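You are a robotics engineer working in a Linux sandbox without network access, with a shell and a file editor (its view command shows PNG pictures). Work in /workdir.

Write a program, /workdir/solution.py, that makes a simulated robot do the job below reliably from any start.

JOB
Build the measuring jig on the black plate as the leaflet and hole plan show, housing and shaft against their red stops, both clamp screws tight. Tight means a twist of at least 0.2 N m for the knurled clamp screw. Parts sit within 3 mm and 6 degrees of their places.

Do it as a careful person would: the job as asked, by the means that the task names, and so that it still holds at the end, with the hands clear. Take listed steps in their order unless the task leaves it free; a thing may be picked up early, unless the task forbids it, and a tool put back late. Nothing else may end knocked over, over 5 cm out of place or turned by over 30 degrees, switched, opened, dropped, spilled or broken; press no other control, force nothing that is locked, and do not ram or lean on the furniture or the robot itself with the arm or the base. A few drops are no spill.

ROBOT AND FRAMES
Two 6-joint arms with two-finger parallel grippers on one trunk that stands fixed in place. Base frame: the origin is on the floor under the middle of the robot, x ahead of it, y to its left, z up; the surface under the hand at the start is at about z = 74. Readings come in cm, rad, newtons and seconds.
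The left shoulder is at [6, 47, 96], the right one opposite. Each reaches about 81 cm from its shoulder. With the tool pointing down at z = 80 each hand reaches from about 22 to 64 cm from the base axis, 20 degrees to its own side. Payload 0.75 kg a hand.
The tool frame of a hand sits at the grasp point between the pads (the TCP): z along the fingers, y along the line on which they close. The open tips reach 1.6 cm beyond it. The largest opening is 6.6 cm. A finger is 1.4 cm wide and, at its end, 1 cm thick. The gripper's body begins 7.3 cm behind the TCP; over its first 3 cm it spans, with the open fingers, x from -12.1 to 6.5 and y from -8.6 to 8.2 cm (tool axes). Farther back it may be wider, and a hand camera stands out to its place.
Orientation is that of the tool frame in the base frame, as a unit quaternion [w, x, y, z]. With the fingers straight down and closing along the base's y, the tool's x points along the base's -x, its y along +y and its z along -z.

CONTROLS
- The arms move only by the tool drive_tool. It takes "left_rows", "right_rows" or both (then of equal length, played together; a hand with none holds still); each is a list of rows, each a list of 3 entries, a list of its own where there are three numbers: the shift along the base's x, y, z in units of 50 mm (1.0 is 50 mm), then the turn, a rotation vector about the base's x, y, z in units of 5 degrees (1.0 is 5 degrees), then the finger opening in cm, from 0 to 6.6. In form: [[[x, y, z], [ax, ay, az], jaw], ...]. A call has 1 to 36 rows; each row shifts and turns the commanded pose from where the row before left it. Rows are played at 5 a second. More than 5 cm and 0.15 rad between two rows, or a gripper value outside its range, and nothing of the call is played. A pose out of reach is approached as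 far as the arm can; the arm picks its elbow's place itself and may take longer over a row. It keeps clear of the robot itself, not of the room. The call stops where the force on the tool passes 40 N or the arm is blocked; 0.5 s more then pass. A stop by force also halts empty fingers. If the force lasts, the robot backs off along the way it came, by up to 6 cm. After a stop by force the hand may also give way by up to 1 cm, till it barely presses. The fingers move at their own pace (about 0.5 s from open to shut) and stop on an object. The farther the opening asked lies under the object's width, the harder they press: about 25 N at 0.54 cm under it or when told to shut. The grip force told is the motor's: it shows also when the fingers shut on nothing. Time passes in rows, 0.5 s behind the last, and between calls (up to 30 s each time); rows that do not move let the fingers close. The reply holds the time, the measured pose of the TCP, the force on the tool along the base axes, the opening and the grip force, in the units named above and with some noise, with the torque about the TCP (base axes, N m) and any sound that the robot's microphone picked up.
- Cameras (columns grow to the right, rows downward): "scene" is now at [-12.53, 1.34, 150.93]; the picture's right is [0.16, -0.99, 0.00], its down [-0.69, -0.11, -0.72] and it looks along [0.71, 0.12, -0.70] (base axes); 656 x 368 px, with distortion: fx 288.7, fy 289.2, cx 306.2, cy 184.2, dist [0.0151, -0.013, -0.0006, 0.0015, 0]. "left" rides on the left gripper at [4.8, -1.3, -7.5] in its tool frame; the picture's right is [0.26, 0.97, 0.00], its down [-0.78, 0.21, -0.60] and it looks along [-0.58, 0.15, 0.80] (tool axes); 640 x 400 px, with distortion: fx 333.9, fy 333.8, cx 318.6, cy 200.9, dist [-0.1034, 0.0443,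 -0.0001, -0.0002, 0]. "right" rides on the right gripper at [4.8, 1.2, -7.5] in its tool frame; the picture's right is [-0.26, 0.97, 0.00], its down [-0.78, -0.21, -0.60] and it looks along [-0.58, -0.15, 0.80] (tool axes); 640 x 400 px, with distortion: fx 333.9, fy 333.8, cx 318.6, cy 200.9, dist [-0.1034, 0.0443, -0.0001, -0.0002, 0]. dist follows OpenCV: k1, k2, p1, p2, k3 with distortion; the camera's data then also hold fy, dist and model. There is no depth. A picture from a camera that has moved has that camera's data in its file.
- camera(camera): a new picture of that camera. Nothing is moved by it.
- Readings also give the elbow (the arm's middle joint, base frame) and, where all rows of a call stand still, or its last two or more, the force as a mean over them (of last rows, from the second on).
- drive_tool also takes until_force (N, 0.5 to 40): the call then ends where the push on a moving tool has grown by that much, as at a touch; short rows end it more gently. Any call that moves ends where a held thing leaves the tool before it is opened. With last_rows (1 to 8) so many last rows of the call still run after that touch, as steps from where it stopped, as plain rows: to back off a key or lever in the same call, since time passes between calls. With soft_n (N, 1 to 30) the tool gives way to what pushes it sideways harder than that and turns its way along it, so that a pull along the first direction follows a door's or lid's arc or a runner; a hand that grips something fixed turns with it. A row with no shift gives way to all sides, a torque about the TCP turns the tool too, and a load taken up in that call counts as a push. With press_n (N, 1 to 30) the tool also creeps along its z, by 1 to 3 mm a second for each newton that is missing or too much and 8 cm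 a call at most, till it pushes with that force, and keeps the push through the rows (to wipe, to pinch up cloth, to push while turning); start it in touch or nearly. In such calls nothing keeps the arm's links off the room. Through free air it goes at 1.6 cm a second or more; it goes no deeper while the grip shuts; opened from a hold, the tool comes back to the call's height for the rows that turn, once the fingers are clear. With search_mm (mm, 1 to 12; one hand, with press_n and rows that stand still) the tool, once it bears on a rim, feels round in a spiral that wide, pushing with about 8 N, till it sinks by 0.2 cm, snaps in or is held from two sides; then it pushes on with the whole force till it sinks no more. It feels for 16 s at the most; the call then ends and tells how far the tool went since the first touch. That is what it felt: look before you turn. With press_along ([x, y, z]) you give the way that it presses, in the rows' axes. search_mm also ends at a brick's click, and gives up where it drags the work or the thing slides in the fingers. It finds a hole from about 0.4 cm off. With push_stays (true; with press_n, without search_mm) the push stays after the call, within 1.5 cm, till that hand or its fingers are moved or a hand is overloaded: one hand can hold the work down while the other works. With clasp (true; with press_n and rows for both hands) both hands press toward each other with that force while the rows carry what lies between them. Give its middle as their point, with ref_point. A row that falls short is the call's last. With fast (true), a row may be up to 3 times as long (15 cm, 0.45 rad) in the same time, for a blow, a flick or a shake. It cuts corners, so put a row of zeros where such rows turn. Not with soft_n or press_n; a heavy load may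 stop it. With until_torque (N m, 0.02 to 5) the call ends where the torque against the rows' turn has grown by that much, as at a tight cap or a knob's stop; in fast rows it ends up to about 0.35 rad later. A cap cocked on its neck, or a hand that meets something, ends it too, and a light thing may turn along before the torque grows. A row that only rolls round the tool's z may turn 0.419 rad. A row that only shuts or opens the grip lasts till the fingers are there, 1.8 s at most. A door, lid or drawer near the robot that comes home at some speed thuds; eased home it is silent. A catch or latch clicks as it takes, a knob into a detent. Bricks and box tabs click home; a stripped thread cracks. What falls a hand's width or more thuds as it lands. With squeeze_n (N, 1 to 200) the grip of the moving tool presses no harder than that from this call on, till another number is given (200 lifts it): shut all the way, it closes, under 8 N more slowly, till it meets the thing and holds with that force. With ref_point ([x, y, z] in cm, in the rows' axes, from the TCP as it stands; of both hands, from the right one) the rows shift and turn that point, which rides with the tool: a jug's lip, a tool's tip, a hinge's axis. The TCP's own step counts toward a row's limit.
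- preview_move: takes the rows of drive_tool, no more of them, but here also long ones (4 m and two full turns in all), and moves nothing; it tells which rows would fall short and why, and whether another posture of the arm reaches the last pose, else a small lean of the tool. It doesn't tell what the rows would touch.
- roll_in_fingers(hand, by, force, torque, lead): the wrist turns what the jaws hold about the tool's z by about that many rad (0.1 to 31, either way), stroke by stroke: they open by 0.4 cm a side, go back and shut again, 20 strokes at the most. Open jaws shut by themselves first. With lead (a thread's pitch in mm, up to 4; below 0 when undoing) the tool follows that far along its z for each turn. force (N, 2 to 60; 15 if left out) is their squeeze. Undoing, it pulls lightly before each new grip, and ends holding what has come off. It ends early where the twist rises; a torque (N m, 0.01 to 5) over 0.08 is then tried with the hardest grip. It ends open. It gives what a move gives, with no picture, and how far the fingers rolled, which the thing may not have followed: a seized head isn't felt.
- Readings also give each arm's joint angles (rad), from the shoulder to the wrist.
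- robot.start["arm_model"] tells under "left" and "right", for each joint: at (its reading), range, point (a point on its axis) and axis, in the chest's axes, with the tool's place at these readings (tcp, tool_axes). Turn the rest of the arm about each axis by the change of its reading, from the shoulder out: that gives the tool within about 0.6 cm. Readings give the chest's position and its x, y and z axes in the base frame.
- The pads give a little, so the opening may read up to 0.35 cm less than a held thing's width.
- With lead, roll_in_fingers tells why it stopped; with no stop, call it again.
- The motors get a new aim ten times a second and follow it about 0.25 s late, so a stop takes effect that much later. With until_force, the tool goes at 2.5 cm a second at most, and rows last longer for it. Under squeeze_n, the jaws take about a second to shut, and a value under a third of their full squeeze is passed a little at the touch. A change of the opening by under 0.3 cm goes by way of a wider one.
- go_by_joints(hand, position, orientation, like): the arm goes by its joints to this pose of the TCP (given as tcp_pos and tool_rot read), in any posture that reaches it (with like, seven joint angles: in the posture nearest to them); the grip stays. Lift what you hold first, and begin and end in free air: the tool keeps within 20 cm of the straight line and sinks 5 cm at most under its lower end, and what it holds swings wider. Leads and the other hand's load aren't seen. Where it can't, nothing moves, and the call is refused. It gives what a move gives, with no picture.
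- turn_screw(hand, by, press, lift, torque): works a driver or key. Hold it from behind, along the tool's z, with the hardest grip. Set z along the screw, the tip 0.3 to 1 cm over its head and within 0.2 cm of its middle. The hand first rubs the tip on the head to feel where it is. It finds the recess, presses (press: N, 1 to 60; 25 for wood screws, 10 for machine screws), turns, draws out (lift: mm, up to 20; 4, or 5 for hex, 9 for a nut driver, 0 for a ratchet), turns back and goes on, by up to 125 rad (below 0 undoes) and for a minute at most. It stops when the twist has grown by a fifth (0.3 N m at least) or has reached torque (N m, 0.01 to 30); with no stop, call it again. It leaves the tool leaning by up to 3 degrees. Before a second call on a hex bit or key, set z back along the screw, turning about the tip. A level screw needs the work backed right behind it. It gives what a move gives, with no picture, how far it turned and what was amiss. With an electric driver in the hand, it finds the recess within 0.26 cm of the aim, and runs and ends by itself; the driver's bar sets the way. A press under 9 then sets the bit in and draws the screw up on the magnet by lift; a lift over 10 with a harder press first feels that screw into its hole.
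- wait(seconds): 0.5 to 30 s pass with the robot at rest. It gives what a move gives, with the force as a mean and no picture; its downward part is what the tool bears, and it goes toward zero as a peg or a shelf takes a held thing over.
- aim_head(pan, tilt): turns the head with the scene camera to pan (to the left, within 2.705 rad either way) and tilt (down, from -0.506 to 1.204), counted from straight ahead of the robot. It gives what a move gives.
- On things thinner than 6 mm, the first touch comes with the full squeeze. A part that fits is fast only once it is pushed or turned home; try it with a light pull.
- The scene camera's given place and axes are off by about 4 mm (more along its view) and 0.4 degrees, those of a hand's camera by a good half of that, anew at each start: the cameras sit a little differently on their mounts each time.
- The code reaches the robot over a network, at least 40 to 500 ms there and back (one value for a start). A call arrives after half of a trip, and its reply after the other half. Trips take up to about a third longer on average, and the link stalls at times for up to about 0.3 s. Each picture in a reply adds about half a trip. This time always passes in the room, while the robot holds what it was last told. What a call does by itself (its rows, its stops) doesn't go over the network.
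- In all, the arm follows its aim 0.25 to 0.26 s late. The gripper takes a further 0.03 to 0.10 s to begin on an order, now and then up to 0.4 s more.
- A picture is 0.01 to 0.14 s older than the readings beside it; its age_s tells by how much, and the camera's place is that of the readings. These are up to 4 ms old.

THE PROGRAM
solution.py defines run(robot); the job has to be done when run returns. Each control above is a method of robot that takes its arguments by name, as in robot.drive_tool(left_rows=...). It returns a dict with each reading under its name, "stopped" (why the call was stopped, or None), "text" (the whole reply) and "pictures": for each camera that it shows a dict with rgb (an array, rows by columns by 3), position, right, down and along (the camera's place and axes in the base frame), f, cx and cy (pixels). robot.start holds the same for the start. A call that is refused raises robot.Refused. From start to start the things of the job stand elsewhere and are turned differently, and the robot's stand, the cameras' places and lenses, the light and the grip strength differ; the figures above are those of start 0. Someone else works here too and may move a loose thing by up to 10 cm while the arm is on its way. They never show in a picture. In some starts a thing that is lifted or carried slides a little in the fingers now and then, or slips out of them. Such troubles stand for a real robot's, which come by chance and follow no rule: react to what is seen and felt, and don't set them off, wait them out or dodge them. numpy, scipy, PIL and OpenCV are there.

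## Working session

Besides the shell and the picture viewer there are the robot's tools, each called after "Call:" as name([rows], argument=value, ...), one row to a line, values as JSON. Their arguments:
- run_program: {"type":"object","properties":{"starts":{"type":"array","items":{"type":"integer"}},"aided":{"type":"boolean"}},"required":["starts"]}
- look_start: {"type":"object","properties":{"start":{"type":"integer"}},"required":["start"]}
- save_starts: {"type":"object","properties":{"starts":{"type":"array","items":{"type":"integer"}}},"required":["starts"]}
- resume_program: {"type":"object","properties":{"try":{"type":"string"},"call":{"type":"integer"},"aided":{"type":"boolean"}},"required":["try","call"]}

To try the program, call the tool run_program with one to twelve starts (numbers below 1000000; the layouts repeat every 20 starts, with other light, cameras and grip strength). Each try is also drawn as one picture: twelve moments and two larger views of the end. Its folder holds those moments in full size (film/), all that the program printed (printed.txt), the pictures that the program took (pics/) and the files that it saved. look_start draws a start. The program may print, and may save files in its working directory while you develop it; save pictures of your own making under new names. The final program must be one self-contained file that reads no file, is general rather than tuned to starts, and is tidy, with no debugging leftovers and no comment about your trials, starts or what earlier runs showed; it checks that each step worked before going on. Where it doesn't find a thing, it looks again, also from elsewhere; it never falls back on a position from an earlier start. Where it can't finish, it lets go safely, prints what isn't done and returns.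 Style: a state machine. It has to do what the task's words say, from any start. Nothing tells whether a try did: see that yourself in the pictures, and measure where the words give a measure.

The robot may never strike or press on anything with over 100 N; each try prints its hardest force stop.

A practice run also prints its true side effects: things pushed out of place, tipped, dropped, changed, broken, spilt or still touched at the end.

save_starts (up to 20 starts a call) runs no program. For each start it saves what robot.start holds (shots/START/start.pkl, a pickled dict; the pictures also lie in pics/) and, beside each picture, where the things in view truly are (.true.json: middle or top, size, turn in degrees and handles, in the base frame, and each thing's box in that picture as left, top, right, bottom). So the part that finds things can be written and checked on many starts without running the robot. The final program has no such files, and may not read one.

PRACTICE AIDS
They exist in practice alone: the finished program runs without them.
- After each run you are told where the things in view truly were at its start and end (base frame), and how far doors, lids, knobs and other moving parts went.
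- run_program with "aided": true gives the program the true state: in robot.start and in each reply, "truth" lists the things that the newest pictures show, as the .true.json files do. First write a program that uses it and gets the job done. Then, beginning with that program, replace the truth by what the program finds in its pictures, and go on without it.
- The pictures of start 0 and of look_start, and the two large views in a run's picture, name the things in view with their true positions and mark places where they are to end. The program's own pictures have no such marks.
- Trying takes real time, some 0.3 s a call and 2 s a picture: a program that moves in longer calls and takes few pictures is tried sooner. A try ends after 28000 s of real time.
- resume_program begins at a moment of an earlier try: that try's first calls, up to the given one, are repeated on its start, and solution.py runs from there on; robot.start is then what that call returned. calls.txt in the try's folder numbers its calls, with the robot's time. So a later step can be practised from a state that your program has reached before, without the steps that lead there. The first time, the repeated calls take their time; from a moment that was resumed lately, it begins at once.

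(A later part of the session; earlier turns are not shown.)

```bash
cd /workdir; cat src/s70_job.py; cat src/s50_cell.py
```

```text
# ---------------------------------------------------------------------------------------------
# The job
# ---------------------------------------------------------------------------------------------

MOST_STEPS, MOST_SETBACKS = 160, 10


class Foreman:
    """Decides what is to be moved next."""

    def __init__(self, cell):
        self.cell, self.checked = cell, {}

    def loose(self):
        return [thing for thing in self.cell.things if thing.kind.loose and thing.seat is None]

    def open_seats(self):
        return [seat for seat in JIG if all(thing.seat is not seat for thing in self.cell.things)]

    def slack_screws(self):
        return [thing for thing in self.cell.things if thing.kind is SCREWS and thing.seat and not thing.tight]

    def resting_on(self, thing):
        """The thing and all that would have to come off the jig before it."""
        pile = [thing]
        for other in sorted((other for other in self.cell.things if other.seat), key=lambda other: JIG.index(other.seat)):
            if any(one.seat.bears(other.seat) for one in pile):
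                pile.append(other)
        return pile

    def settled(self):
        """The things in the jig that are not to be put right any more."""
        return [thing for thing in self.cell.things if thing.seat
                and any(other.threaded() or other.mendings >= MOST_MENDINGS for other in self.resting_on(thing))]

    def aside(self, thing):
        """A move that takes the thing to where it can wait, or else one that helps toward that."""
        planner = Planner(self.cell, thing)
        seat = next(seat for seat in self.open_seats() + FULL_JIG if seat.kind is thing.kind)
        return planner.first_move(seat, direct=False) or planner.rescue()

    def early_move(self):
        """Bring out a thing that the jig would stand in the way of by the time that it is needed."""
        for thing in self.loose():
            seats = self.open_seats()
            turns = [k for k, seat in enumerate(seats) if seat.kind is thing.kind]
            if turns and self.checked.get(thing) is not thing.pose and thing.mishaps < 4:
                before = seats[:turns[-1]]
                gone = {seat.kind for seat in before} - {thing.kind}
                then = [other for other in self.cell.things if other.seat or other.kind not in gone]
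                built = [Thing(seat.kind, seat.pose) for seat in before]
                later = Planner(self.cell, thing, then + built).grasp_cost(thing.pose)
                hindered = later > 5 and later >= Planner(self.cell, thing, then).grasp_cost(thing.pose) + 1
                move = self.aside(thing) if hindered else None
                if move:
                    return move
                self.checked[thing] = thing.pose

    def next_move(self, seat):
        """A move toward filling the seat: with a thing for it, or with one that is in the way."""
        things = [thing for thing in self.loose() if thing.kind is seat.kind]
        planners = [Planner(self.cell, thing) for thing in things]
        moves = list(filter(None, (planner.shove(seat) or planner.first_move(seat) for planner in planners)))
        if moves:
            return min(moves, key=lambda move: move.cost + 3 * move.thing.mishaps)
        for thing in things:
            nearness = {other: min(length(other.middle() - at) for at in (thing.middle(), place(seat.pose)))
                        for other in self.loose() if other is not thing}
            near = sorted((other for other in nearness if nearness[other] < 14), key=nearness.get)[:4]
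            for count in range(1, len(near) + 1):
                staying = [other for other in self.cell.things if other not in near[:count]]
                if Planner(self.cell, thing, staying).first_move(seat):
                    move = self.aside(near[count - 1])
                    if move:
                        return move
        return next(filter(None, (planner.rescue() for planner in planners)), None)


class Job:
    """The state machine. Each state is a method that returns the next one; a setback in any of them
    leads to `recover`. `subject` is the thing being worked on, `flaws` are those that cannot be mended."""

    def __init__(self, robot):
        self.robot, self.cell = robot, Cell(robot)
        self.foreman, self.worker = Foreman(self.cell), Worker(self.cell)
        self.move, self.subject, self.inspection_due, self.flaws = None, None, False, []
        self.steps, self.in_a_row = 0, 0

    def run(self, state=None):
        state = state or self.prepare
        while state is not None:
            MARK(self, state)
            try:
                state = state()
            except Exception as trouble:
                print('Setback:', trouble)
                LOG('SETBACK', trouble, '' if isinstance(trouble, Setback) else traceback.format_exc())
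                self.in_a_row += 1
                state = {self.give_up: self.withdraw, self.withdraw: self.report, self.report: None}.get(state, self.recover)

    def prepare(self):
        self.cell.draw_back()
        self.cell.find_work()
        return self.survey

    def survey(self):
        self.cell.search(ALL_KINDS, rounds=3)
        return self.choose

    def search(self):
        cell, lost = self.cell, self.cell.lost
        cell.views, cell.lost = [], None
        cell.search([lost.kind] if lost else [self.foreman.open_seats()[0].kind], lost and lost.middle())
        if lost:
            found = [thing for thing in cell.things if thing.kind is lost.kind][-1]
            found.mishaps, found.mendings, found.rescues = lost.mishaps, lost.mendings, lost.rescues
        return self.choose

    def choose(self):
        seats, self.subject, self.steps = self.foreman.open_seats(), None, self.steps + 1
        if self.steps > MOST_STEPS:
            return self.give_up
        if self.cell.lost:
            return self.search
        if self.inspection_due and len(seats) < len(JIG):
            return self.inspect
        for screw in self.foreman.slack_screws():
            if screw.mishaps < 6 and all(seat.kind is SCREWS for seat in seats):
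                self.subject = screw
                return self.run_down if screw.pose[Z, 3] > SCREW_NEARLY_DOWN else self.tighten
        if not seats:
            return self.withdraw
        if not any(thing.kind is seats[0].kind for thing in self.foreman.loose()):
            return self.search
        self.move = self.foreman.early_move() or self.foreman.next_move(seats[0])
        if self.move is None:
            self.cell.forget(next(thing for thing in self.foreman.loose() if thing.kind is seats[0].kind))
            raise Setback('no way to bring a %s to %s' % (seats[0].kind.name, seats[0].name))
        self.subject = self.move.thing
        if isinstance(self.move, Sweep):
            return self.sweep
        return self.shove if self.move.stance is None else self.fetch

    def fetch(self):
        self.subject.rescues += self.move.rough
        self.worker.take(self.move)
        self.worker.lift(self.move.arm)
        return self.put

    def put(self):
        self.worker.put(self.move.arm, self.move.seat, self.move.stance)
        if self.subject.seat:
            self.in_a_row = 0
            self.inspection_due = self.subject.kind in (HOUSINGS, STRAPS, SCREWS)
        return self.choose

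    def shove(self):
        self.worker.shove(self.move)
        self.in_a_row, self.inspection_due = 0, True
        return self.choose

    def sweep(self):
        self.subject.rescues += 1
        self.worker.sweep(self.move)
        return self.choose

    def run_down(self):
        self.worker.run_down(self.subject)
        return self.tighten

    def tighten(self):
        self.worker.tighten(self.subject)
        self.in_a_row, self.inspection_due = 0, True
        return self.choose

    def inspect(self):
        self.inspection_due, settled = False, self.foreman.settled()
        wrong, views = self.worker.inspect(settled)
        self.flaws = [thing for thing in wrong if thing in settled]
        mendable = [thing for thing in wrong if thing not in settled]
        piles = [[one] if Planner(self.cell, one).shove(one.seat) else self.foreman.resting_on(one) for one in mendable]
        for thing in sum(piles, []):
            thing.seat = None
        for thing in mendable:
            thing.mendings += thing.kind not in (SHAFTS, HOUSINGS)
            print('The %s has to be put right.' % thing.kind.name)
            self.worker.locate(thing, views)
        return self.choose

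    def recover(self):
        if self.subject:
            self.subject.mishaps += 1
            self.subject, self.inspection_due = None, True
        if self.in_a_row >= MOST_SETBACKS:
            return self.give_up
        for arm in self.cell.arms:
            if arm.held:
                self.worker.holds(arm)
            if arm.held and not arm.load:
                self.worker.open(arm)
            if arm.held:
                self.worker.let_go(arm)
        return self.choose if self.cell.mat is not None else self.prepare

    def give_up(self):
        for arm in self.cell.arms:
            if arm.held:
                self.worker.drop(arm)
        return self.withdraw

    def withdraw(self):
        if self.cell.working:
            self.cell.park(self.cell.working)
        return self.report

    def report(self):
        undone = ['%s at %s' % (seat.kind.name, seat.name) for seat in self.foreman.open_seats()]
        undone += ['the screw at %s is not tight' % screw.seat.name for screw in self.foreman.slack_screws()]
        undone += ['the %s at %s is out of place' % (thing.kind.name, thing.seat.name) for thing in self.flaws if thing.seat]
        print('Not done: ' + '; '.join(undone) if undone else 'The jig is built.')


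def run(robot):
    Job(robot).run()


# ---------------------------------------------------------------------------------------------
# The robot among the things: safe ways and good places to look from
# ---------------------------------------------------------------------------------------------

TABLE_HEIGHT = 74.0
SKY, STRETCHED = 9.0, 0.75
PARKED = np.array([0.0, -0.15, 2.1, 0.0, 1.19, 0.0])


def headings():
    """Orientations of the tool to look with, for an arm that reaches out along x."""
    angles = np.vstack([grid([0], [0], np.arange(0, 360, 40)),
                        grid([0, -50, 50, -100, 100], [22, 42], np.arange(0, 360, 40))]) * DEG
    return turn(Z, angles[:, 0]) @ turn(Y, -angles[:, 1]) @ FINGERS_DOWN @ turn(Z, angles[:, 2] + angles[:, 0])


HEADINGS = headings()


def within_limits(joints, margin=0.0):
    return ((joints >= JOINT_LOW + margin) & (joints <= JOINT_HIGH - margin)).all(-1)


def joint_path(arm, stations):
    """Readings from one station to the next, a row apart; slower toward the end."""
    path = []
    for start, end in zip(stations[:-1], stations[1:]):
        probe = arm.tool(np.linspace(start, end, 6))
        steps = gap(probe[:-1], probe[1:])
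        count = max(length(steps[:, :3]).sum() / 3.8, length(steps[:, 3:]).sum() / 0.125, np.abs(end - start).max() / 0.15)
        path += list(np.linspace(start, end, int(count) + 2)[1:])
    before = path[-2] if len(path) > 1 else stations[0]
    return np.array(path[:-1] + [0.3 * before + 0.7 * path[-1], path[-1]])


class Cell:
    """Only one arm is out at a time; the other is parked over its own side of the table."""

    def __init__(self, robot):
        self.robot = robot
        self.arms = [Arm(robot, side) for side in ('left', 'right')]
        for arm in self.arms:
            arm.base = shift(z=TABLE - TABLE_HEIGHT)
        self.calibration, self.working = None, None
        self.sheets, self.things, self.views = [], [], []
        self.mat, self.seen_mat, self.lost = None, PLATE.corners[:, :2], None
        self.failures = []

    @contextlib.contextmanager
    def trying(self, tool):
        """A setback in this block leaves the pose of the tool among the failures."""
        self.failures.append(tool)
        yield
        self.failures.pop()

    def regret(self, tools):
        """A cost for poses of the tool like those in which steps have failed."""
        counts = np.zeros(len(tools), int)
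        for failed in self.failures:
            counts += np.abs((tools - failed) * [5, 5, 5, 1]).max((1, 2)) < 1
        return np.array([0, 4, 12, np.inf])[np.minimum(counts, 3)]

    def bodies(self, but=None):
        return bodies_of(thing for thing in self.things if thing is not but)

    def walls(self, arm):
        """What stands higher than the work."""
        base = self.arms[0].base
        bodies = [(SHEET, pose) for pose in self.sheets] + [(DECK, base)]
        bodies += [(TURRET, base @ one.shoulder) for one in self.arms]
        return bodies + [(PARKED_ARM, base @ one.shoulder) for one in self.arms if one is not arm]

    def outline(self, arm):
        """Points of the hand and of what it holds, and the room that they need."""
        points, needs = hand_points(arm.opening)
        if arm.held is None:
            return points, needs
        skin = apply(arm.grip, arm.held.shape.skin[::3])
        return np.vstack([points, skin]), np.r_[needs, np.full(len(skin), 0.1)]

    def lowest(self, arm, tool):
        """Height of the lowest point of the hand and of what it holds."""
        return apply(tool, self.outline(arm)[0])[..., Z].min(-1)

    def way_up(self, arm, tool, height):
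        """Readings from this pose till the hand is that high: straight up, or else from the shoulder."""
        missing = max(height - self.lowest(arm, tool), 0)
        lifts = np.linspace(0, missing, int(missing / 1.5) + 2)[1:]
        path = arm.joints_for(shift(z=lifts) @ tool)
        if within_limits(path, -0.05).all():
            return path
        return arm.joints_for(tool) - np.outer(lifts / 40, np.arange(6) == UPPER_JOINT)

    def rise(self, arm):
        """Lift the hand above the work."""
        if self.lowest(arm, arm.tool()) < SKY - 1:
            arm.insist(arm.follow(self.way_up(arm, arm.tool(), SKY), learn=False) or not arm.reply['stopped'])

    def travel(self, arm, goal):
        """Go to these readings through the free air above the work. With the elbow stretched, the
        friction in the joints can read as a great force; the way is then taken up again."""
        if self.working not in (None, arm):
            self.park(self.working)
        self.working = arm
        for _ in range(4):
            self.rise(arm)
            arm.find_aim()
            arrived = arm.follow(self.free_way(arm, goal))
            if arrived or arm.joints[ELBOW] > STRETCHED or not arm.held:
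                break
        arm.insist(arrived)

    def free_way(self, arm, goal):
        points, needs = self.outline(arm)
        ends = np.array([arm.joints, goal])
        raised, folded = ends - [0, 0.17, 0, 0, 0, 0], ends.copy()
        folded[:, 1:3] = PARKED[1:3] - [0.1, 0.2]
        ways = []
        for vias in ([], raised[:1], raised[1:], raised, folded[:1], folded[1:], folded):
            path = joint_path(arm, [ends[0], *vias, goal])
            room = clearance(arm.tool(np.vstack([ends[0], path])), points, needs + 1.5, self.walls(arm), SKY - 2.5)
            ways.append((min(room.min() - min(room[0], room[-1], 0) + 0.4, 0), -len(ways), path))
            if ways[-1][0] == 0:
                break
        shortfall, _, path = max(ways, key=lambda way: way[:2])
        if shortfall < -1.2:
            raise Setback('no free way for the %s arm' % arm.side)
        return path

    def park(self, arm):
        self.working = arm
        arm.trim = np.zeros(6)
        self.travel(arm, PARKED)
        self.working = None

    def draw_back(self):
        """From the start poses: fold each arm toward its own shoulder first, then swing it out."""
        for arm in self.arms:
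            arm.find_aim()
            arm.follow(joint_path(arm, [arm.joints, np.r_[arm.joints[0], PARKED[1:]] - [0, 0.05, 0.1, 0, 0, 0]]), learn=False)
        for arm in self.arms:
            self.park(arm)

    def head_view(self, base):
        picture = self.robot.camera(camera='scene')['pictures']['scene']
        return View(picture, base @ camera_pose(picture))

    def find_work(self):
        """Find the plate, the sheets and the mat with the head camera, make the plate the world, and
        calibrate both arms on it."""
        for pan, tilt in ((0, 0.8), (0.3, 0.72), (-0.3, 0.72), (0, 0.6), (0, 0.95)):
            self.robot.aim_head(pan=pan, tilt=tilt)
            view = self.head_view(np.eye(4))
            plate = find_plate(view, TABLE_HEIGHT)
            sheets = [] if plate is None else find_sheets(view, plate)
            if len(sheets) == 2:
                break
        else:
            raise Setback('the plate and its sheets do not show')
        self.calibration, self.views = Calibration(self.arms, inverse(plate)), []
        for arm in self.arms:
            self.sheets = [arm.base @ sheet for sheet in sheets]
            self.calibrate(arm)
        view.pose = arm.base @ view.pose
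        self.sheets, self.mat = [arm.base @ sheet for sheet in sheets], mat_outline(bare_mat([view]), self.seen_mat)

    def viewpoints(self, arm, targets, distance, margin=0.0):
        """Readings from which the hand's camera looks down at one of the targets from about that far."""
        away = targets - place(arm.foot(arm.base, arm.errors))
        tools = (turn(Z, np.arctan2(away[:, Y], away[:, X]))[:, None] @ HEADINGS).reshape(-1, 4, 4)
        cameras = tools @ arm.lens()
        along = cameras[:, :3, Z]
        tools[:, :3, 3] = np.repeat(targets, len(HEADINGS), 0) - distance * along - place(cameras)
        points, needs = (values[::4] for values in hand_points(FULL_OPENING))
        lowest = tools[:, Z, 3] + (tools[:, Z, :3] @ points.T).min(1)
        tools[:, :3, 3] += along * (np.maximum(SKY + margin - lowest, 0) / np.minimum(along[:, Z], -0.1))[:, None]
        joints = arm.joints_for(tools)
        good = within_limits(joints, 0.1) & (along[:, Z] < -0.55)
        good[good] = clearance(tools[good], points, needs + 2 + margin, self.walls(arm), -np.inf) > 0
        return joints[good]

    def sights(self, arm, tools, spots, opening=FULL_OPENING):
        """For each pose of the tool and each spot: how well the spot shows, and the direction to it."""
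        local = apply(inverse(tools), spots)
        camera = Camera(self.robot.start['pictures'][arm.side], arm.lens())
        seen = camera.inside(camera.pixels(local), 25)
        seen[seen] = ~hidden(finger_bodies(np.eye(4), opening), place(camera.pose), local[seen], 0.3)
        sight = spots - place(tools @ camera.pose)[:, None]
        return seen * np.minimum((22 / length(sight)) ** 2, 1.5) * ramp(-unit(sight)[..., Z], 0.35, 0.65), unit(sight)

    def look_from(self, arm, joints):
        self.travel(arm, joints)
        arm.set_jaw(FULL_OPENING, 1 if arm.opening > FULL_OPENING - 0.3 else 4)
        return HandView(arm)

    def sight_plate(self, view):
        """Add the view to the calibration if it shows the plate's rings."""
        settled = self.calibration.count(view.arm) >= 3
        guess = view.pose if settled else guess_from_lattice(view)
        found = None if guess is None else pose_from_rings(view, guess, PLAIN_HOLES, (1.0, 0.05), 8)
        if found is not None:
            self.calibration.add(view.arm, *found[:2])
            for one in self.views + [view]:
                one.update()

    def calibrate(self, arm, wanted=5):
        """Look at the plate from postures that differ as much as they can."""
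        taken = []
        while self.calibration.count(arm) < wanted:
            if len(taken) == 3 * wanted:
                raise Setback('the %s camera does not find the holes of the plate' % arm.side)
            rough = self.calibration.count(arm) < 2
            joints = self.viewpoints(arm, grid([-2, 2], [-4, 0, 4], [0]), 25 if rough else 20, 6 if rough else 1)
            quality = self.sights(arm, arm.tool(joints), PLAIN_HOLES)[0].sum(1)
            merit = np.minimum(quality / quality.max(), 1.0 if rough else 0.65) * 6 - 0.25 * length(joints - arm.joints)
            if taken:
                merit += np.minimum(length((joints[:, None] - taken) * [2, 2, 2, 1.5, 1.5, 0.7]).min(1), 2.0)
            taken.append(joints[merit.argmax()])
            view = self.look_from(arm, taken[-1])
            self.sight_plate(view)
            self.views.append(view)

    def plan_views(self, spots, count, interest=1.0, seen=1.0, arms=None, distance=27.0):
        """The (arm, readings) that add most to what the views so far, where `seen`, show of these spots."""
        spaced = np.unique((spots / 10).round(), axis=0, return_index=True)[1]
        targets = spots[spaced] if len(spots) > 20 else spots.mean(0)[None]
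        targets = targets + RANDOM.normal(size=targets.shape) * [1, 1, 0]
        choices = [(arm, self.viewpoints(arm, targets, distance)) for arm in arms or self.arms]
        choices = [(arm, joints[::len(joints) // 500 + 1]) for arm, joints in choices if len(joints)]
        if not choices:
            raise Setback('there is no place to look from')
        weights, ways = map(np.concatenate, zip(*[self.sights(arm, arm.tool(joints), spots) for arm, joints in choices]))
        choices = [(arm, one) for arm, joints in choices for one in joints]
        ease = np.array([(1.0 if self.working in (None, arm) else 0.8) / (1 + 0.03 * np.abs(one[3:] - PARKED[3:]).sum())
                         for arm, one in choices])
        known = np.tile(0.08 * np.eye(3), (len(spots), 1, 1))

        def learn(weight, way):
            known[:] += weight[:, None, None] * (np.eye(3) - way[:, :, None] * way[:, None, :])

        for view in self.views:
            weight, way = self.sights(view.arm, view.tool[None], spots)
            learn(weight[0] * seen, way[0])
        chosen = []
        for _ in range(count):
            doubt = np.linalg.inv(known)
            along_sight = np.einsum('csi,sij,csj->cs', ways, doubt, ways, optimize=True)
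            gains = np.log1p(weights * (np.trace(doubt, 0, 1, 2) - along_sight))
            best = ((gains * interest).sum(1) * ease).argmax()
            learn(weights[best], ways[best])
            chosen.append(choices[best])
        return sorted(chosen, key=lambda choice: (choice[0] is not self.working, choice[0].side, abs(choice[1][0])))

    def open_mat(self, step):
        """Points over the mat, a little beyond its seen edges, that lie before the sheets and in reach."""
        spots = grid(np.arange(-40, 50, step), np.arange(-80, 80, step), [TABLE + 1])
        good = within(self.mat, spots, -1)
        good &= np.min([length(spots - place(arm.base @ arm.shoulder)) for arm in self.arms], 0) < 78
        for sheet in self.sheets:
            local = apply(inverse(sheet), spots)
            good &= (local[:, X] < -1) | ((np.abs(local[:, Y]) > 22) & (local[:, X] < 4))
        return spots[good]

    def glance(self, spots):
        """How much each spot calls for a closer look, judged by the head camera."""
        if self.working:
            self.park(self.working)
        view = self.head_view(self.arms[0].base)
        clues = Clues(view, self.mat, self.walls(None), 1.0)
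        for shape, pose in self.bodies():
            clues.explain(shape, pose, 'grey')
        around = (spots[:, None] + grid(*[np.linspace(-2, 2, 9)] * 2, [0])).reshape(-1, 3)
        weight, bare = clues.weigh(around, 'mat')[0], seen_as(view, table_cover(view))(around)
        clear = weight * (hidden(self.bodies(), place(view.pose), around, 1.0) == 0) > 0
        strange = ((bare < 0.5) * clear).reshape(len(spots), -1).sum(1)
        return 0.02 + 0.25 * (1 - clear.reshape(len(spots), -1).mean(1)) + np.interp(strange, [0, 4, 50, 81], [0, 1, 1, 0.3])

    def forget(self, thing):
        """The thing has to be found anew; most likely it is near where it was."""
        self.things.remove(thing)
        self.lost = thing

    def lacking(self, kinds):
        return [kind for kind in kinds if sum(thing.kind is kind for thing in self.things) < kind.count]

    def search(self, kinds, near=None, rounds=6):
        """Look until all things of these kinds are known: first around a place, if one is given, then
        everywhere, and every other time from new sides at what shows but isn't recognised."""
        doubts = []
        for attempt in range(rounds):
            spots, centre, reach = self.open_mat(3.5), np.zeros(2), np.array([45.0, 75.0])
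            if near is not None and attempt < 2:
                spots, centre, reach = spots[length(spots[:, :2] - near[:2]) < 13], near[:2], 18.0
                interest, count = 1 / (1 + (length(spots[:, :2] - centre) / 7) ** 2), 2
            else:
                interest, count = self.glance(spots), 3 + attempt if self.things else 10
            doubts = doubts[:3] if attempt % 2 else []
            doubtful = np.any([length(spots[:, :2] - doubt) < 3 for doubt in doubts] + [np.zeros(len(spots), bool)], 0)
            plan = self.plan_views(spots, count, interest + 2 * doubtful, 1 - 0.8 * doubtful, distance=24 if doubts else 27)
            self.views += [self.look_from(arm, joints) for arm, joints in plan]
            if not self.things:
                bare = bare_mat(self.views)
                self.sheets = [settle_sheet(sheet, bare) for sheet in self.sheets]
            self.seen_mat = mat_outline(bare_mat(self.views), self.seen_mat)
            clues = [Clues(view, self.seen_mat, self.walls(view.arm)) for view in self.views]
            found, doubts = find_things(clues, self.things, centre, reach)
            self.things += found
            LOG('search', attempt, len(self.views), [kind.name for kind in self.lacking(kinds)], np.array(doubts[:4]).round().tolist())
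            if not self.lacking(kinds):
                return
        raise Setback('not found: ' + ', '.join(kind.name for kind in self.lacking(kinds)))
```

```bash
cd /workdir; cat src/s42_kinds.py; cat sub.py; cat final.py; cat build.sh
```

```text
# ---------------------------------------------------------------------------------------------
# The kinds of things, the ways to hold them, and their places in the jig
# ---------------------------------------------------------------------------------------------

UPRIGHT, ON_SIDE, ON_FACE, UPSIDE_DOWN = np.eye(4), turn(Y, 90 * DEG), turn(X, 90 * DEG), turn(Y, np.pi)
FINGERS_DOWN = turn(Y, np.pi)
ROUND, HALF_TURNS = turn(Z, np.arange(0, 360, 15) * DEG), turn(Z, [0, np.pi])
RANDOM = np.random.default_rng(1)
PAD = np.array([0.25, 0.0, 1.0])
JAW_ROOM = 1.2
STOP_LEAN = 0.06
SCREW_STANDING, SCREW_NEARLY_DOWN, SCREW_SEATED, THREAD_PITCH = 4.8, 4.3, 4.1, 0.125
LEANS = np.union1d(np.linspace(-135, 135, 25), [-39.5, 39.5])
TOPPLING = shift(z=-SCREW_STANDING) @ ROUND[::3] @ turn(Y, 0.15) @ shift(z=SCREW_STANDING)
STEEP, ANY_LEAN = LEANS[np.abs(LEANS) < 50], np.union1d(LEANS, np.linspace(-168.75, 180, 32))


def grips(x, z, width, cost=0.0, spins=(0,), leans=LEANS, shorts=(0, 0.35, 0.62)):
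    """The (tool pose, width, cost) of ways to take a thing by this point of it. The fingers close
    along its y, turned by a spin; they lean away from its z, and hold it more or less near their ends."""
    return [(shift(x, 0, z) @ turn(Z, spin * DEG) @ turn(Y, lean * DEG) @ FINGERS_DOWN @ shift(*-PAD) @ shift(z=-short),
             width, cost + risk)
            for spin in spins for lean in leans for short, risk in zip(shorts, (0, 0.4, 1.2))]


class Kind:
    """`lies` are the ways in which it comes to rest, `twins` the poses in which it looks the same.
    Its `stances` are the twins and, at a cost, poses `askew` from which it rights itself."""

    def __init__(self, name, shape, colour, count, lies, twins, holds=(), spigot=0.0, mass=0.03, askew=()):
        self.name, self.shape, self.colour, self.count = name, shape, colour, count
        self.lies, self.twins, self.spigot, self.mass = lies, np.array(twins), spigot, mass
        self.round, self.loose = len(twins) > 2, len(holds) > 0
        self.stances = np.vstack([self.twins] + [self.twins @ pose for pose in askew])
        self.stance_costs = np.where(np.arange(len(self.stances)) < len(twins), 0.0, 2.5)
        points = RANDOM.uniform(shape.corners.min(0) - 1.3, shape.corners.max(0) + 1.3, (12000, 3))
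        depth = -shape.distance(points)
        self.filling = points[(depth > 0.05) & (depth < 0.4)][:90]
        self.halo = points[(depth < -0.3) & (depth > -1.0)][:90]
        self.feet = shape.skin[RANDOM.permutation(len(shape.skin))[:70]]
        holds = [hold for hold in holds if shape.distance(apply(hold[0], hand_points(hold[1] + 0.1)[0])).min() > 0]
        self.holds, self.widths, self.hold_costs = (np.array([hold[k] for hold in holds]) for k in range(3))

    def levelled(self, pose):
        """The same pose; for a round thing, turned about its axis till its y is level."""
        return pose @ turn(Z, np.arctan2(pose[Z, Y], pose[Z, X])) if self.round else pose

    def nearest_twin(self, pose, other):
        """Of the poses that look like this one, the one that is turned most like the other."""
        poses = pose @ self.twins
        best = poses[np.einsum('tij,ij->t', poses[:, :3, :3], other[:3, :3]).argmax()]
        rest = inverse(best) @ other
        return best @ turn(Z, np.arctan2(rest[Y, X] - rest[X, Y], rest[X, X] + rest[Y, Y])) if self.round else best


class Thing:
    """`seat` is the place in the jig that it has been put in, if any; `tight` is for screws."""

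    def __init__(self, kind, pose):
        self.kind, self.shape, self.pose = kind, kind.shape, pose
        self.seat, self.tight = None, False
        self.mishaps, self.mendings, self.rescues = 0, 0, 0

    def middle(self):
        return apply(self.pose, self.shape.centre[None])[0]

    def on_edge(self):
        return self.kind is STRAPS and abs(self.pose[Z, Z]) < 0.3

    def threaded(self):
        return self.kind is SCREWS and self.seat is not None and self.pose[Z, 3] < SCREW_STANDING - 0.15


PIN_RACKS = Kind('pin rack', PIN_RACK, 'grey', 1, [UPRIGHT], HALF_TURNS)
SCREW_RACKS = Kind('screw rack', SCREW_RACK, 'grey', 1, [UPRIGHT], HALF_TURNS)
CRADLES = Kind('cradle', CRADLE, 'grey', 1, [UPRIGHT], HALF_TURNS)
RESTS = Kind('rest post', REST, 'blue', 3, [UPRIGHT, ON_SIDE, UPSIDE_DOWN], ROUND, grips(0, 1.2, 1.8, leans=ANY_LEAN), 1.2)
STOPS = Kind('stop pin', STOP, 'red', 4, [UPRIGHT, ON_SIDE], ROUND, grips(0, 2.0, 1.2) + grips(0, 3.3, 1.2, 0.4), 1.2)
HEELS = Kind('heel post', HEEL, 'green', 2, [UPRIGHT, ON_SIDE], ROUND, grips(0, 1.6, 1.6) + grips(0, 2.4, 1.6, 0.3), 1.2)
BALLS = Kind('reference ball', BALL, 'grey', 1, [UPRIGHT, ON_SIDE], ROUND,
             grips(0, 1.05, 1.8, leans=LEANS[np.abs(LEANS) > 30]) + grips(0, 1.05, 1.8, 1.5, leans=STEEP), 1.2)
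VEES = Kind('vee block', VEE, 'grey', 2, [UPRIGHT, ON_SIDE, ON_FACE, UPSIDE_DOWN], HALF_TURNS,
            grips(0, 1.2, 1.4, 0, [0], ANY_LEAN) + grips(0, 1.5, 2.8, 0.2, [90], ANY_LEAN)
            + grips(0, 2.2, 2.8, 0.4, [90]), 1.2, 0.07)
SHAFTS = Kind('shaft', SHAFT, 'yellow', 1, [ON_SIDE], np.vstack([ROUND, UPSIDE_DOWN @ ROUND]),
              grips(0, 0, 2.4, leans=90 + STEEP), mass=0.23)
HOUSINGS = Kind('housing', HOUSING, 'grey', 1, [UPRIGHT], [UPRIGHT],
                grips(0, 2.45, 3.5, 0, range(0, 360, 15), STEEP, [0]), mass=0.26)
STRAPS = Kind('strap', STRAP, 'yellow', 2, [UPRIGHT, ON_FACE], [UPRIGHT, shift(z=1) @ turn(X, np.pi)],
              sum((grips(x, 0.97, 1.8, cost, [0, 180], STEEP, [0, 0.2])
                   for x, cost in ((2, 0), (3.1, 0.5), (0, 0.7), (-2.2, 1.5))), [])
              + [(shift(z=0.5) @ ON_FACE @ hold, *rest)
                 for x in (-1.2, 1.4) for hold, *rest in grips(x, 0.8, 1.0, 0, [0, 180], STEEP, [0])],
              mass=0.08, askew=shift(z=0.5) @ turn(X, [-0.1, 0.1]) @ shift(z=-0.5))
SCREWS = Kind('clamp screw', SCREW, 'grey', 2, [turn(Y, 81 * DEG), UPSIDE_DOWN], ROUND,
              grips(0, 1.5, 2.6, leans=ANY_LEAN), 3.7, 0.07)
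LOOKALIKES = [(PIN_RACKS,), (HOUSINGS, CRADLES, SCREW_RACKS), (STOPS,), (RESTS,), (HEELS,), (SHAFTS, STRAPS),
              (HOUSINGS, CRADLES, SCREW_RACKS), (BALLS, SCREWS, VEES)]
ALL_KINDS = list(dict.fromkeys(sum(LOOKALIKES, ())))


class Seat:
    """A pose for a thing. Its point `tip` leads the way; it enters a hole (or takes a pin) by `depth`. The
    thing comes down from `hover` above that, and in the end it is pushed along `push` against the `stops`."""

    def __init__(self, kind, pose, name, tip, depth=0.0, hover=1.2, push=(0, 0, 0), stops=()):
        self.kind, self.pose, self.name, self.stops = kind, pose, name, stops
        self.tip, self.depth, self.hover, self.push = shift(*tip), depth, hover, np.array(push, float)

    def miss(self, pose):
        """The step from this seat to a thing's pose."""
        return gap(self.kind.nearest_twin(self.pose, pose), pose)

    def gaps(self, pose):
        """How far a thing in this pose stays from each stop; below 0 it leans on the stop."""
        stops = np.reshape([HOLES[hole] + 2.8 * UP for hole in self.stops], (-1, 3))
        return self.kind.shape.distance(apply(inverse(pose), stops)) - 0.6

    def takes(self, pose, slack=0.0):
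        """Whether a thing in this pose sits well enough, and against the stops."""
        miss = self.miss(pose)
        return (length(miss[:3]) < 0.22 + slack and length(miss[3:]) < 4 * DEG + slack / 2
                and (self.gaps(pose) < 0.06 + slack / 2).all())

    def is_near(self, pose):
        """Whether a thing in this pose only needs a shove."""
        return len(self.stops) > 0 and (np.abs(self.miss(pose)) < [0.7, 0.7, 0.2, 0.06, 0.06, 0.14]).all()

    def bears(self, other):
        """Whether the thing in the other seat rests or leans on the thing in this one."""
        return JIG.index(other) > JIG.index(self) and any(
            one.kind.shape.distance(apply(inverse(one.pose) @ two.pose, two.kind.shape.skin)).min() < 0.2
            for one, two in ((self, other), (other, self)))


def in_hole(kind, hole, yaw=0.0):
    return Seat(kind, shift(*HOLES[hole]) @ turn(Z, yaw * DEG), hole, (0, 0, -kind.spigot), kind.spigot)


def on_heel(hole, yaw):
    return Seat(STRAPS, shift(*HOLES[hole]) @ shift(z=3.2) @ turn(Z, yaw * DEG), hole, (3, 0, 0), 0.6)


def on_thread(hole):
    """A screw that stands on the mouth of its thread."""
    return Seat(SCREWS, shift(*HOLES[hole]) @ shift(z=SCREW_STANDING), hole, (0, 0, -SCREW_STANDING), 4.2)


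# The hole plan, in the order of the leaflet's steps.
JIG = ([in_hole(RESTS, hole) for hole in ('B3', 'B5', 'C4')]
       + [in_hole(STOPS, hole) for hole in ('A3', 'A5', 'A9', 'C2')]
       + [in_hole(HEELS, hole) for hole in ('B7', 'E4')]
       + [in_hole(BALLS, 'E1'), in_hole(VEES, 'B9', 90), in_hole(VEES, 'D9', 90),
          Seat(SHAFTS, shift(0.37, -12, 3.0) @ ON_SIDE, 'the vees', (0, 0, 0), hover=2.7, push=(1, 0, 0), stops=['A9']),
          Seat(HOUSINGS, shift(3.0, 4.3, 2.0) @ turn(Z, -90 * DEG), 'the rests', (0, 0, 0), hover=3.0,
               push=(1, 1, 0), stops=['A3', 'A5', 'C2']),
          on_heel('B6', -90), on_heel('D4', 180), on_thread('B6'), on_thread('D4')])
def sub(f,a,b,n=1):
    f=[x for x in __import__('glob').glob('/workdir/src/'+f+'*')][0]
    s=open(f).read(); assert s.count(a)==n,(f,a,s.count(a)); open(f,'w').write(s.replace(a,b))
# builds the final solution.py from src/s*.py, without the development hooks
import glob,re,subprocess
text=''.join(open(f).read() for f in sorted(glob.glob('/workdir/src/s[0-9]*.py')))
def rep(a,b,n=1):
    global text
    assert text.count(a)==n,(a,text.count(a)); text=text.replace(a,b)
text=re.sub(r"\n *else:\n *LOG\(.*\)(?=\n)","",text)
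text=''.join(l for l in text.splitlines(True) if not re.match(r"\s*(LOG\(|MARK\(|DEBUG |def LOG)",l))
rep("            before = self.joints\n            self.take(self.robot.go_by_joints","            self.take(self.robot.go_by_joints")
rep("except self.robot.Refused as trouble:","except self.robot.Refused:")
rep("        initial = best\n","")
rep("        height = arm.press(arm.grip @ seat.tip, moved(stance","        arm.press(arm.grip @ seat.tip, moved(stance")
rep("FULL_JIG","JIG",2)
rep("    def run(self, state=None):\n        state = state or self.prepare\n","    def run(self):\n        state = self.prepare\n")
rep("'cost thing arm start end after'","'cost thing arm start end'")
rep("*stroke[1:], after))","*stroke[1:]))")
rep("            pose, support, extent = self.in_seat(thing, seat, views)\n","            pose, support, _ = self.in_seat(thing, seat, views)\n")
open('/workdir/solution.py','w').write(text)
subprocess.run('python3 lint.py x',shell=True,cwd='/workdir')
#!/bin/bash
# usage: build.sh [extra files in src without .py]
cd /workdir/src; cat s[0-9]*.py $(for f in "$@"; do echo $f.py; done) > ../solution.py; cd ..; python3 lint.py
```

```bash
cd /workdir; ls | head -80; ls tries 2>/dev/null | tail -14; cat st.sh lg.sh sb.sh; cat src/xh.py; sed -n 1,60p tp.py
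```

```text
C5.pkl
C6.pkl
a.py
a.sh
a.txt
a16.txt
a17.txt
a6.txt
b.txt
build.sh
calib.py
dv.py
e1.py
fake.py
final.py
final_v1.py
fx.py
kin.py
lay.py
lg.sh
lint.py
map.py
old
old5.py
pics
pl0.py
pl1.py
q.py
runs
sb.sh
shots
show.py
sight.pkl
sk.py
smoke.py
solution.py
src
src_028
src_ctx10
src_ctx11
src_ctx12
src_ctx13
src_ctx14
src_ctx15
src_ctx4
src_ctx5
src_ctx8
src_ctx9
src_v1
st.sh
start0
sub.py
t.py
t2.py
t3.py
t4.py
t42.py
t54.py
tdet.py
things0.pkl
things1.pkl
things10.pkl
things11.pkl
things12.pkl
things16.pkl
things17.pkl
things18.pkl
things2.pkl
things3.pkl
things6.pkl
things7.pkl
things8.pkl
tp.py
tq.py
ts.py
tune.py
tune2.py
tw.py
tw.sh
#!/bin/bash
# states and setbacks
grep -E "^\[|SETBACK|!!|^search" runs/$1/log.txt | grep -vE "^\[(choose|recover)" | cut -c1-230 | sed -E 's/ pic ([0-9]*) sim [0-9]*/ p\1/; s/ real [0-9]* cpu [0-9]*//; s/ +/ /g; s/\[ /[/g; s/ \]/]/g'
#!/bin/bash
# lg.sh run_start fromcall nlines
awk -v c="call $2 " 'index($0,c){f=1} f' /workdir/runs/$1/log.txt | grep -v 'mean force' | sed -E 's/ +/ /g; s/\[ /[/g; s/ \]/]/g; s/edge want/e/' | head -${3:-60} | cut -c1-${4:-170}
#!/bin/bash
# sb.sh run_start pattern before after
grep -vE '^    edge|along|inspect |^\[(choose|recover)' /workdir/runs/$1/log.txt | sed -E 's/ +/ /g; s/\[ /[/g; s/ \]/]/g; s/ real [0-9]+ cpu [0-9]+//' | cut -c1-200 | grep -B${3:-8} -A${4:-4} -m${5:-1} -E "$2"


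# ---- development harness ----
import time,pickle,os,traceback,io
np.set_printoptions(precision=2,suppress=True,linewidth=220)
_LOGF=[None]
def LOG(*a,end='\n'):
    if _LOGF[0] is None: _LOGF[0]=open('log.txt','a',buffering=1)
    print(*a,end=end,file=_LOGF[0])
START=int(os.getcwd().split('start')[-1]) if 'start' in os.getcwd() else -1
CS={2:(56,-5),3:(41,0),4:(41,10),5:(41,10),13:(41,10),17:(41,10),6:(51,0),19:(51,0),10:(56,0),11:(41,20),16:(36,5)}
CENTRE=np.r_[CS.get(START%20,(46,5)),76]
class Wire:
    def __init__(s,robot): s.r=robot; s.start=robot.start; s.Refused=robot.Refused; s.calls=0; s.pics=0; s.clock=0; s.truth=[]
    def __getattr__(s,name):
        f=getattr(s.r,name)
        def call(**kw):
            s.calls+=1; out=f(**kw); s.clock=out.get('clock',s.clock)
            if out.get('truth'): s.truth=out['truth']
            if name=='camera':
                s.pics+=1; s.truth=out.get('truth',[])
                for p in out['pictures'].values(): p['id']=s.pics
            odd={k:v for k,v in out.items() if k not in s.start and k not in('stopped','text','taken','truth','pictures') and 'joints allow' not in k and 'mean force' not in k and 'stops so far' not in k}
            if odd or out.get('stopped'): LOG('   !!',s.calls,out.get('stopped'),odd)
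            return out
        return call
def _names():
    N={id(v):k for k,v in globals().items() if isinstance(v,(Kind,Shape)) or (isinstance(v,type) and k[0].isupper())}
    N.update({id(s):'JIG%d'%k for k,s in enumerate(FULL_JIG)}); N.update({id(v):'FINGERS%d'%k for k,v in FINGERS.items()}); return N
FULL_JIG=list(JIG)
def dumps(obj):
    N=_names(); f=io.BytesIO(); p=pickle.Pickler(f); p.persistent_id=lambda o:'robot' if isinstance(o,Wire) else N.get(id(o)); p.dump(obj); return f.getvalue()
def loads(b,robot=None):
    u=pickle.Unpickler(io.BytesIO(b))
    u.persistent_load=lambda k:robot if k=='robot' else FULL_JIG[int(k[3:])] if k[:3]=='JIG' else FINGERS[int(k[7:])] if k[:7]=='FINGERS' and k[-1]=='1' else globals()[k]
    return u.load()
_fit=fit; _REC=[False,None]
def fit(shape,pose,views,*a,**kw):
    out=_fit(shape,pose,views,*a,**kw)
    if _REC[0]:
        V=[(v.pid,v.pose,v.fingers,v.slack) for v in views]
        with open('fits.pkl','ab') as f: pickle.dump(dumps((_REC[1].robot.calls,shape,pose,V,a,kw,out)),f)
    return out
_vinit=View.__init__
def _vi(s,picture,*a,**k): _vinit(s,picture,*a,**k); s.pid=picture.get('id',0)
View.__init__=_vi
def TRUE(job,thing):
    T=[t for t in job.robot.truth if thing.kind.name in t['name']]
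    if T:
        t=min(T,key=lambda t:length(t['centre']-CENTRE-thing.middle())); return 'truth %s yaw %s tilt %s est-true %s'%((t['centre']-CENTRE),t['yaw'],t['tilt'],(thing.middle()-t['centre']+CENTRE)*10)
    return ''
def SY(w,screw):
    T=[t for t in w.truth if 'clamp screw' in t['name'] and length(t['centre']-CENTRE-screw.middle())<1.5]
    return 'yaw %s z %s'%(T[0]['yaw'],T[0]['centre'][2]) if T else 'yaw ?'
_stroke=globals().get('_stroke',Worker.stroke)
def _st(self,arm,screw,holds,dry):
    t=_stroke(self,arm,screw,holds,dry); LOG('   sy',SY(arm.robot,screw)); return t
Worker.stroke=_st
_tighten=globals().get('_tighten',Worker.tighten)
def _ti(self,screw):
    _tighten(self,screw)
    if not PROBE: return
    arm,holds=Planner(self.cell,screw).arc(45*DEG); pad=shift(*PAD); tools=screw.pose@holds
    self.approach(arm,backed_off(tools[0],2),SCREWS.widths[0]+JAW_ROOM); self.sight_screw(arm,screw); arm.slide(tools[0])
    for dry,T in [(1,.1),(1,.2),(0,.2),(0,.27),(0,.34),(0,.41),(0,.5)]:
        arm.settle(pad,tools[0]@pad,.1,.15,5)
        if not dry: arm.set_jaw(0.,5)
        played=arm.follow(arm.joints_for(moved(tools,-.1*UP)),learn=False,until_torque=T)
        twist=arm.tool()[:3,Z]@arm.reply[arm.side+'_moment']/arm.tool()[Z,Z]
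        LOG('   probe dry %d T %.2f trig %d twist %.2f turned %.0f grip %.1f open %.2f'%(dry,T,not played,twist,gap(tools[0],arm.tool())[5]/DEG,arm.reply[arm.side+'_grip_force'],arm.opening),SY(arm.robot,screw))
        arm.relax(); arm.set_jaw(SCREWS.widths[0]+JAW_ROOM,3); arm.find_aim()
        k=np.abs(gap(tools,arm.tool())[:,5]).argmin()
        arm.insist(arm.follow(arm.joints_for(moved(tools[k::-1],.1*UP))))
        if played and not dry and T>.3: break
Worker.tighten=_ti
_T0=time.time(); _LAST=[None]
class Enough(Exception): pass
def MARK(job,state):
    name=state.__name__; m=job.move; w=job.robot; _REC[:]=[name not in('survey','search','prepare'),job]
    if _LAST[0] in('put','fetch','sweep','shove') and m: LOG('   ',TRUE(job,m.thing))
    _LAST[0]=name
    txt=''
    if name in('fetch','shove'): txt='%s %s > %s %s cost %.1f lean %.0f%s w%.1f'%(m.thing.kind.name,m.thing.middle(),m.seat.name,m.arm.side,m.cost,np.arccos(min(1,-m.tool[2,2]))/DEG,'c' if m.tool[2,0]<0 else 'd',m.width)
    if name=='put': T=m.stance@m.hold; txt='lean %.0f%s'%(np.arccos(min(1,-T[2,2]))/DEG,'c' if T[2,0]<0 else 'd')
    if name=='sweep': txt='%s %s %s'%(m.thing.kind.name,m.thing.middle(),place(m.end)-place(m.start))
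    LOG('[%s] call %d pic %d sim %.0f real %.0f cpu %.0f'%(name,w.calls,w.pics,w.clock,time.time()-_T0,time.process_time()),txt)
    if name in('choose',):
        job.cell.views=[]; os.makedirs('st',exist_ok=True); open('st/%d.pkl'%w.calls,'wb').write(dumps((job,name,list(JIG),{k:v for k,v in w.start.items() if k!='truth'} if not os.path.exists('st/start') else None)))
        if not os.path.exists('st/start'): open('st/start','wb').write(pickle.dumps(w.start))
    if name=='choose' and time.time()-_T0>LIMIT: raise Enough()
LIMIT=1e9; PROBE=False; SUBSETS={}; RESUME={}
def run(robot):
    w=Wire(robot); state=None
    if START in SUBSETS: JIG[:]=[FULL_JIG[k] for k in SUBSETS[START]]
    if START in RESUME:
        d,n=RESUME[START]; job,name,jig,_=loads(open('/workdir/runs/%s/st/%d.pkl'%(d,n),'rb').read(),w); JIG[:]=jig; w.calls=n
        w.start=pickle.load(open('/workdir/runs/%s/st/start'%d,'rb')); state=getattr(job,name)
    else: job=Job(w)
    try: EXP(job) if 'EXP' in globals() else job.run(state)
    except Enough: print('time limit')
    except Exception: LOG(traceback.format_exc()); print(traceback.format_exc()[-300:])
    LOG('END',w.calls,w.pics,w.clock,time.time()-_T0,time.process_time())
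from fx import *
import dv
G['LOG']=lambda *a,**k:None
Cell.failures=[]
def load(k):
    runs=sorted(glob.glob('/workdir/runs/01[6-9]_start*/st/start')+glob.glob('/workdir/runs/0[2-9]*_start*/st/start'))
    runs=[r.split('/')[3] for r in runs if int(r.split('/')[3].split('start')[1])%20==k]
    if runs:
        c=state(runs[0],min(int(n[:-4]) for n in os.listdir('/workdir/runs/%s/st'%runs[0]) if n[0]!='s')).cell
        c.things=[(lambda n:(n))(Thing(t.kind,t.pose)) for t in c.things]; return c
    c=thaw(glob.glob('/workdir/runs/01[23]_start%d/cell.pkl'%k)[0]); c.sheets,T=pickle.load(open('/workdir/things%d.pkl'%k,'rb')); K={k.name:k for k in ALL_KINDS}
    c.things=[Thing(K[n],p) for n,p in T]; c.seen_mat=mat_outline(bare_mat(c.views),c.seen_mat); return c
tl=lambda T:'%3.0f%s'%(np.arccos(min(1,-T[2,2]))/DEG,'c' if T[2,0]<0 else 'd')
nm=lambda K:K.name.split()[0 if K not in(SCREWS,BALLS) else 1][:5]
def step(c,F,seat,m,quiet=False):
    th=m.thing
    if isinstance(m,Sweep):
        print(' SWEEP',nm(th.kind),th.middle().round(1),m.arm.side[0],tl(m.start),(place(m.end)-place(m.start)).round(1)[:2],'%.1f'%Planner(c,th).grasp_cost(m.after),end=';'); th.pose=m.after; th.rescues+=1; return
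    if m.rough: print(" HAUL",th.middle().round(1),"w%.1f"%m.width,end="")
    if not quiet and (m.cost>3.5 or m.seat is not seat): print(' %s>%s %s %.1f%s%s;'%(nm(th.kind),m.seat.name[-4:],m.arm.side[0],m.cost,tl(m.tool),tl(m.stance@m.hold)),end='')
    th.pose=m.seat.pose; th.seat=seat if m.seat is seat else None
if __name__=='__main__':
  for k in map(int,sys.argv[1].split(',')):
    c=load(k); F=Foreman(c); t=time.process_time(); print('==',k,centre(k)[:2]); n=0
    while F.open_seats() and n<40:
        seat=F.open_seats()[0]; m=F.early_move(); n+=1
        if m: print(' early',end='')
        m=m or F.next_move(seat)
        if m is None:
            C=[th for th in F.loose() if th.kind is seat.kind]; print(' NO ROUTE',seat.kind.name,seat.name,[th.middle().round(1) for th in C],end='')
            th=C[0] if C else Thing(seat.kind,seat.pose); th.pose,th.seat=seat.pose,seat; c.things=list(dict.fromkeys(c.things+[th])); continue
        step(c,F,seat,m)
    print('\n  moves',n,'cpu %.0f'%(time.process_time()-t))
```

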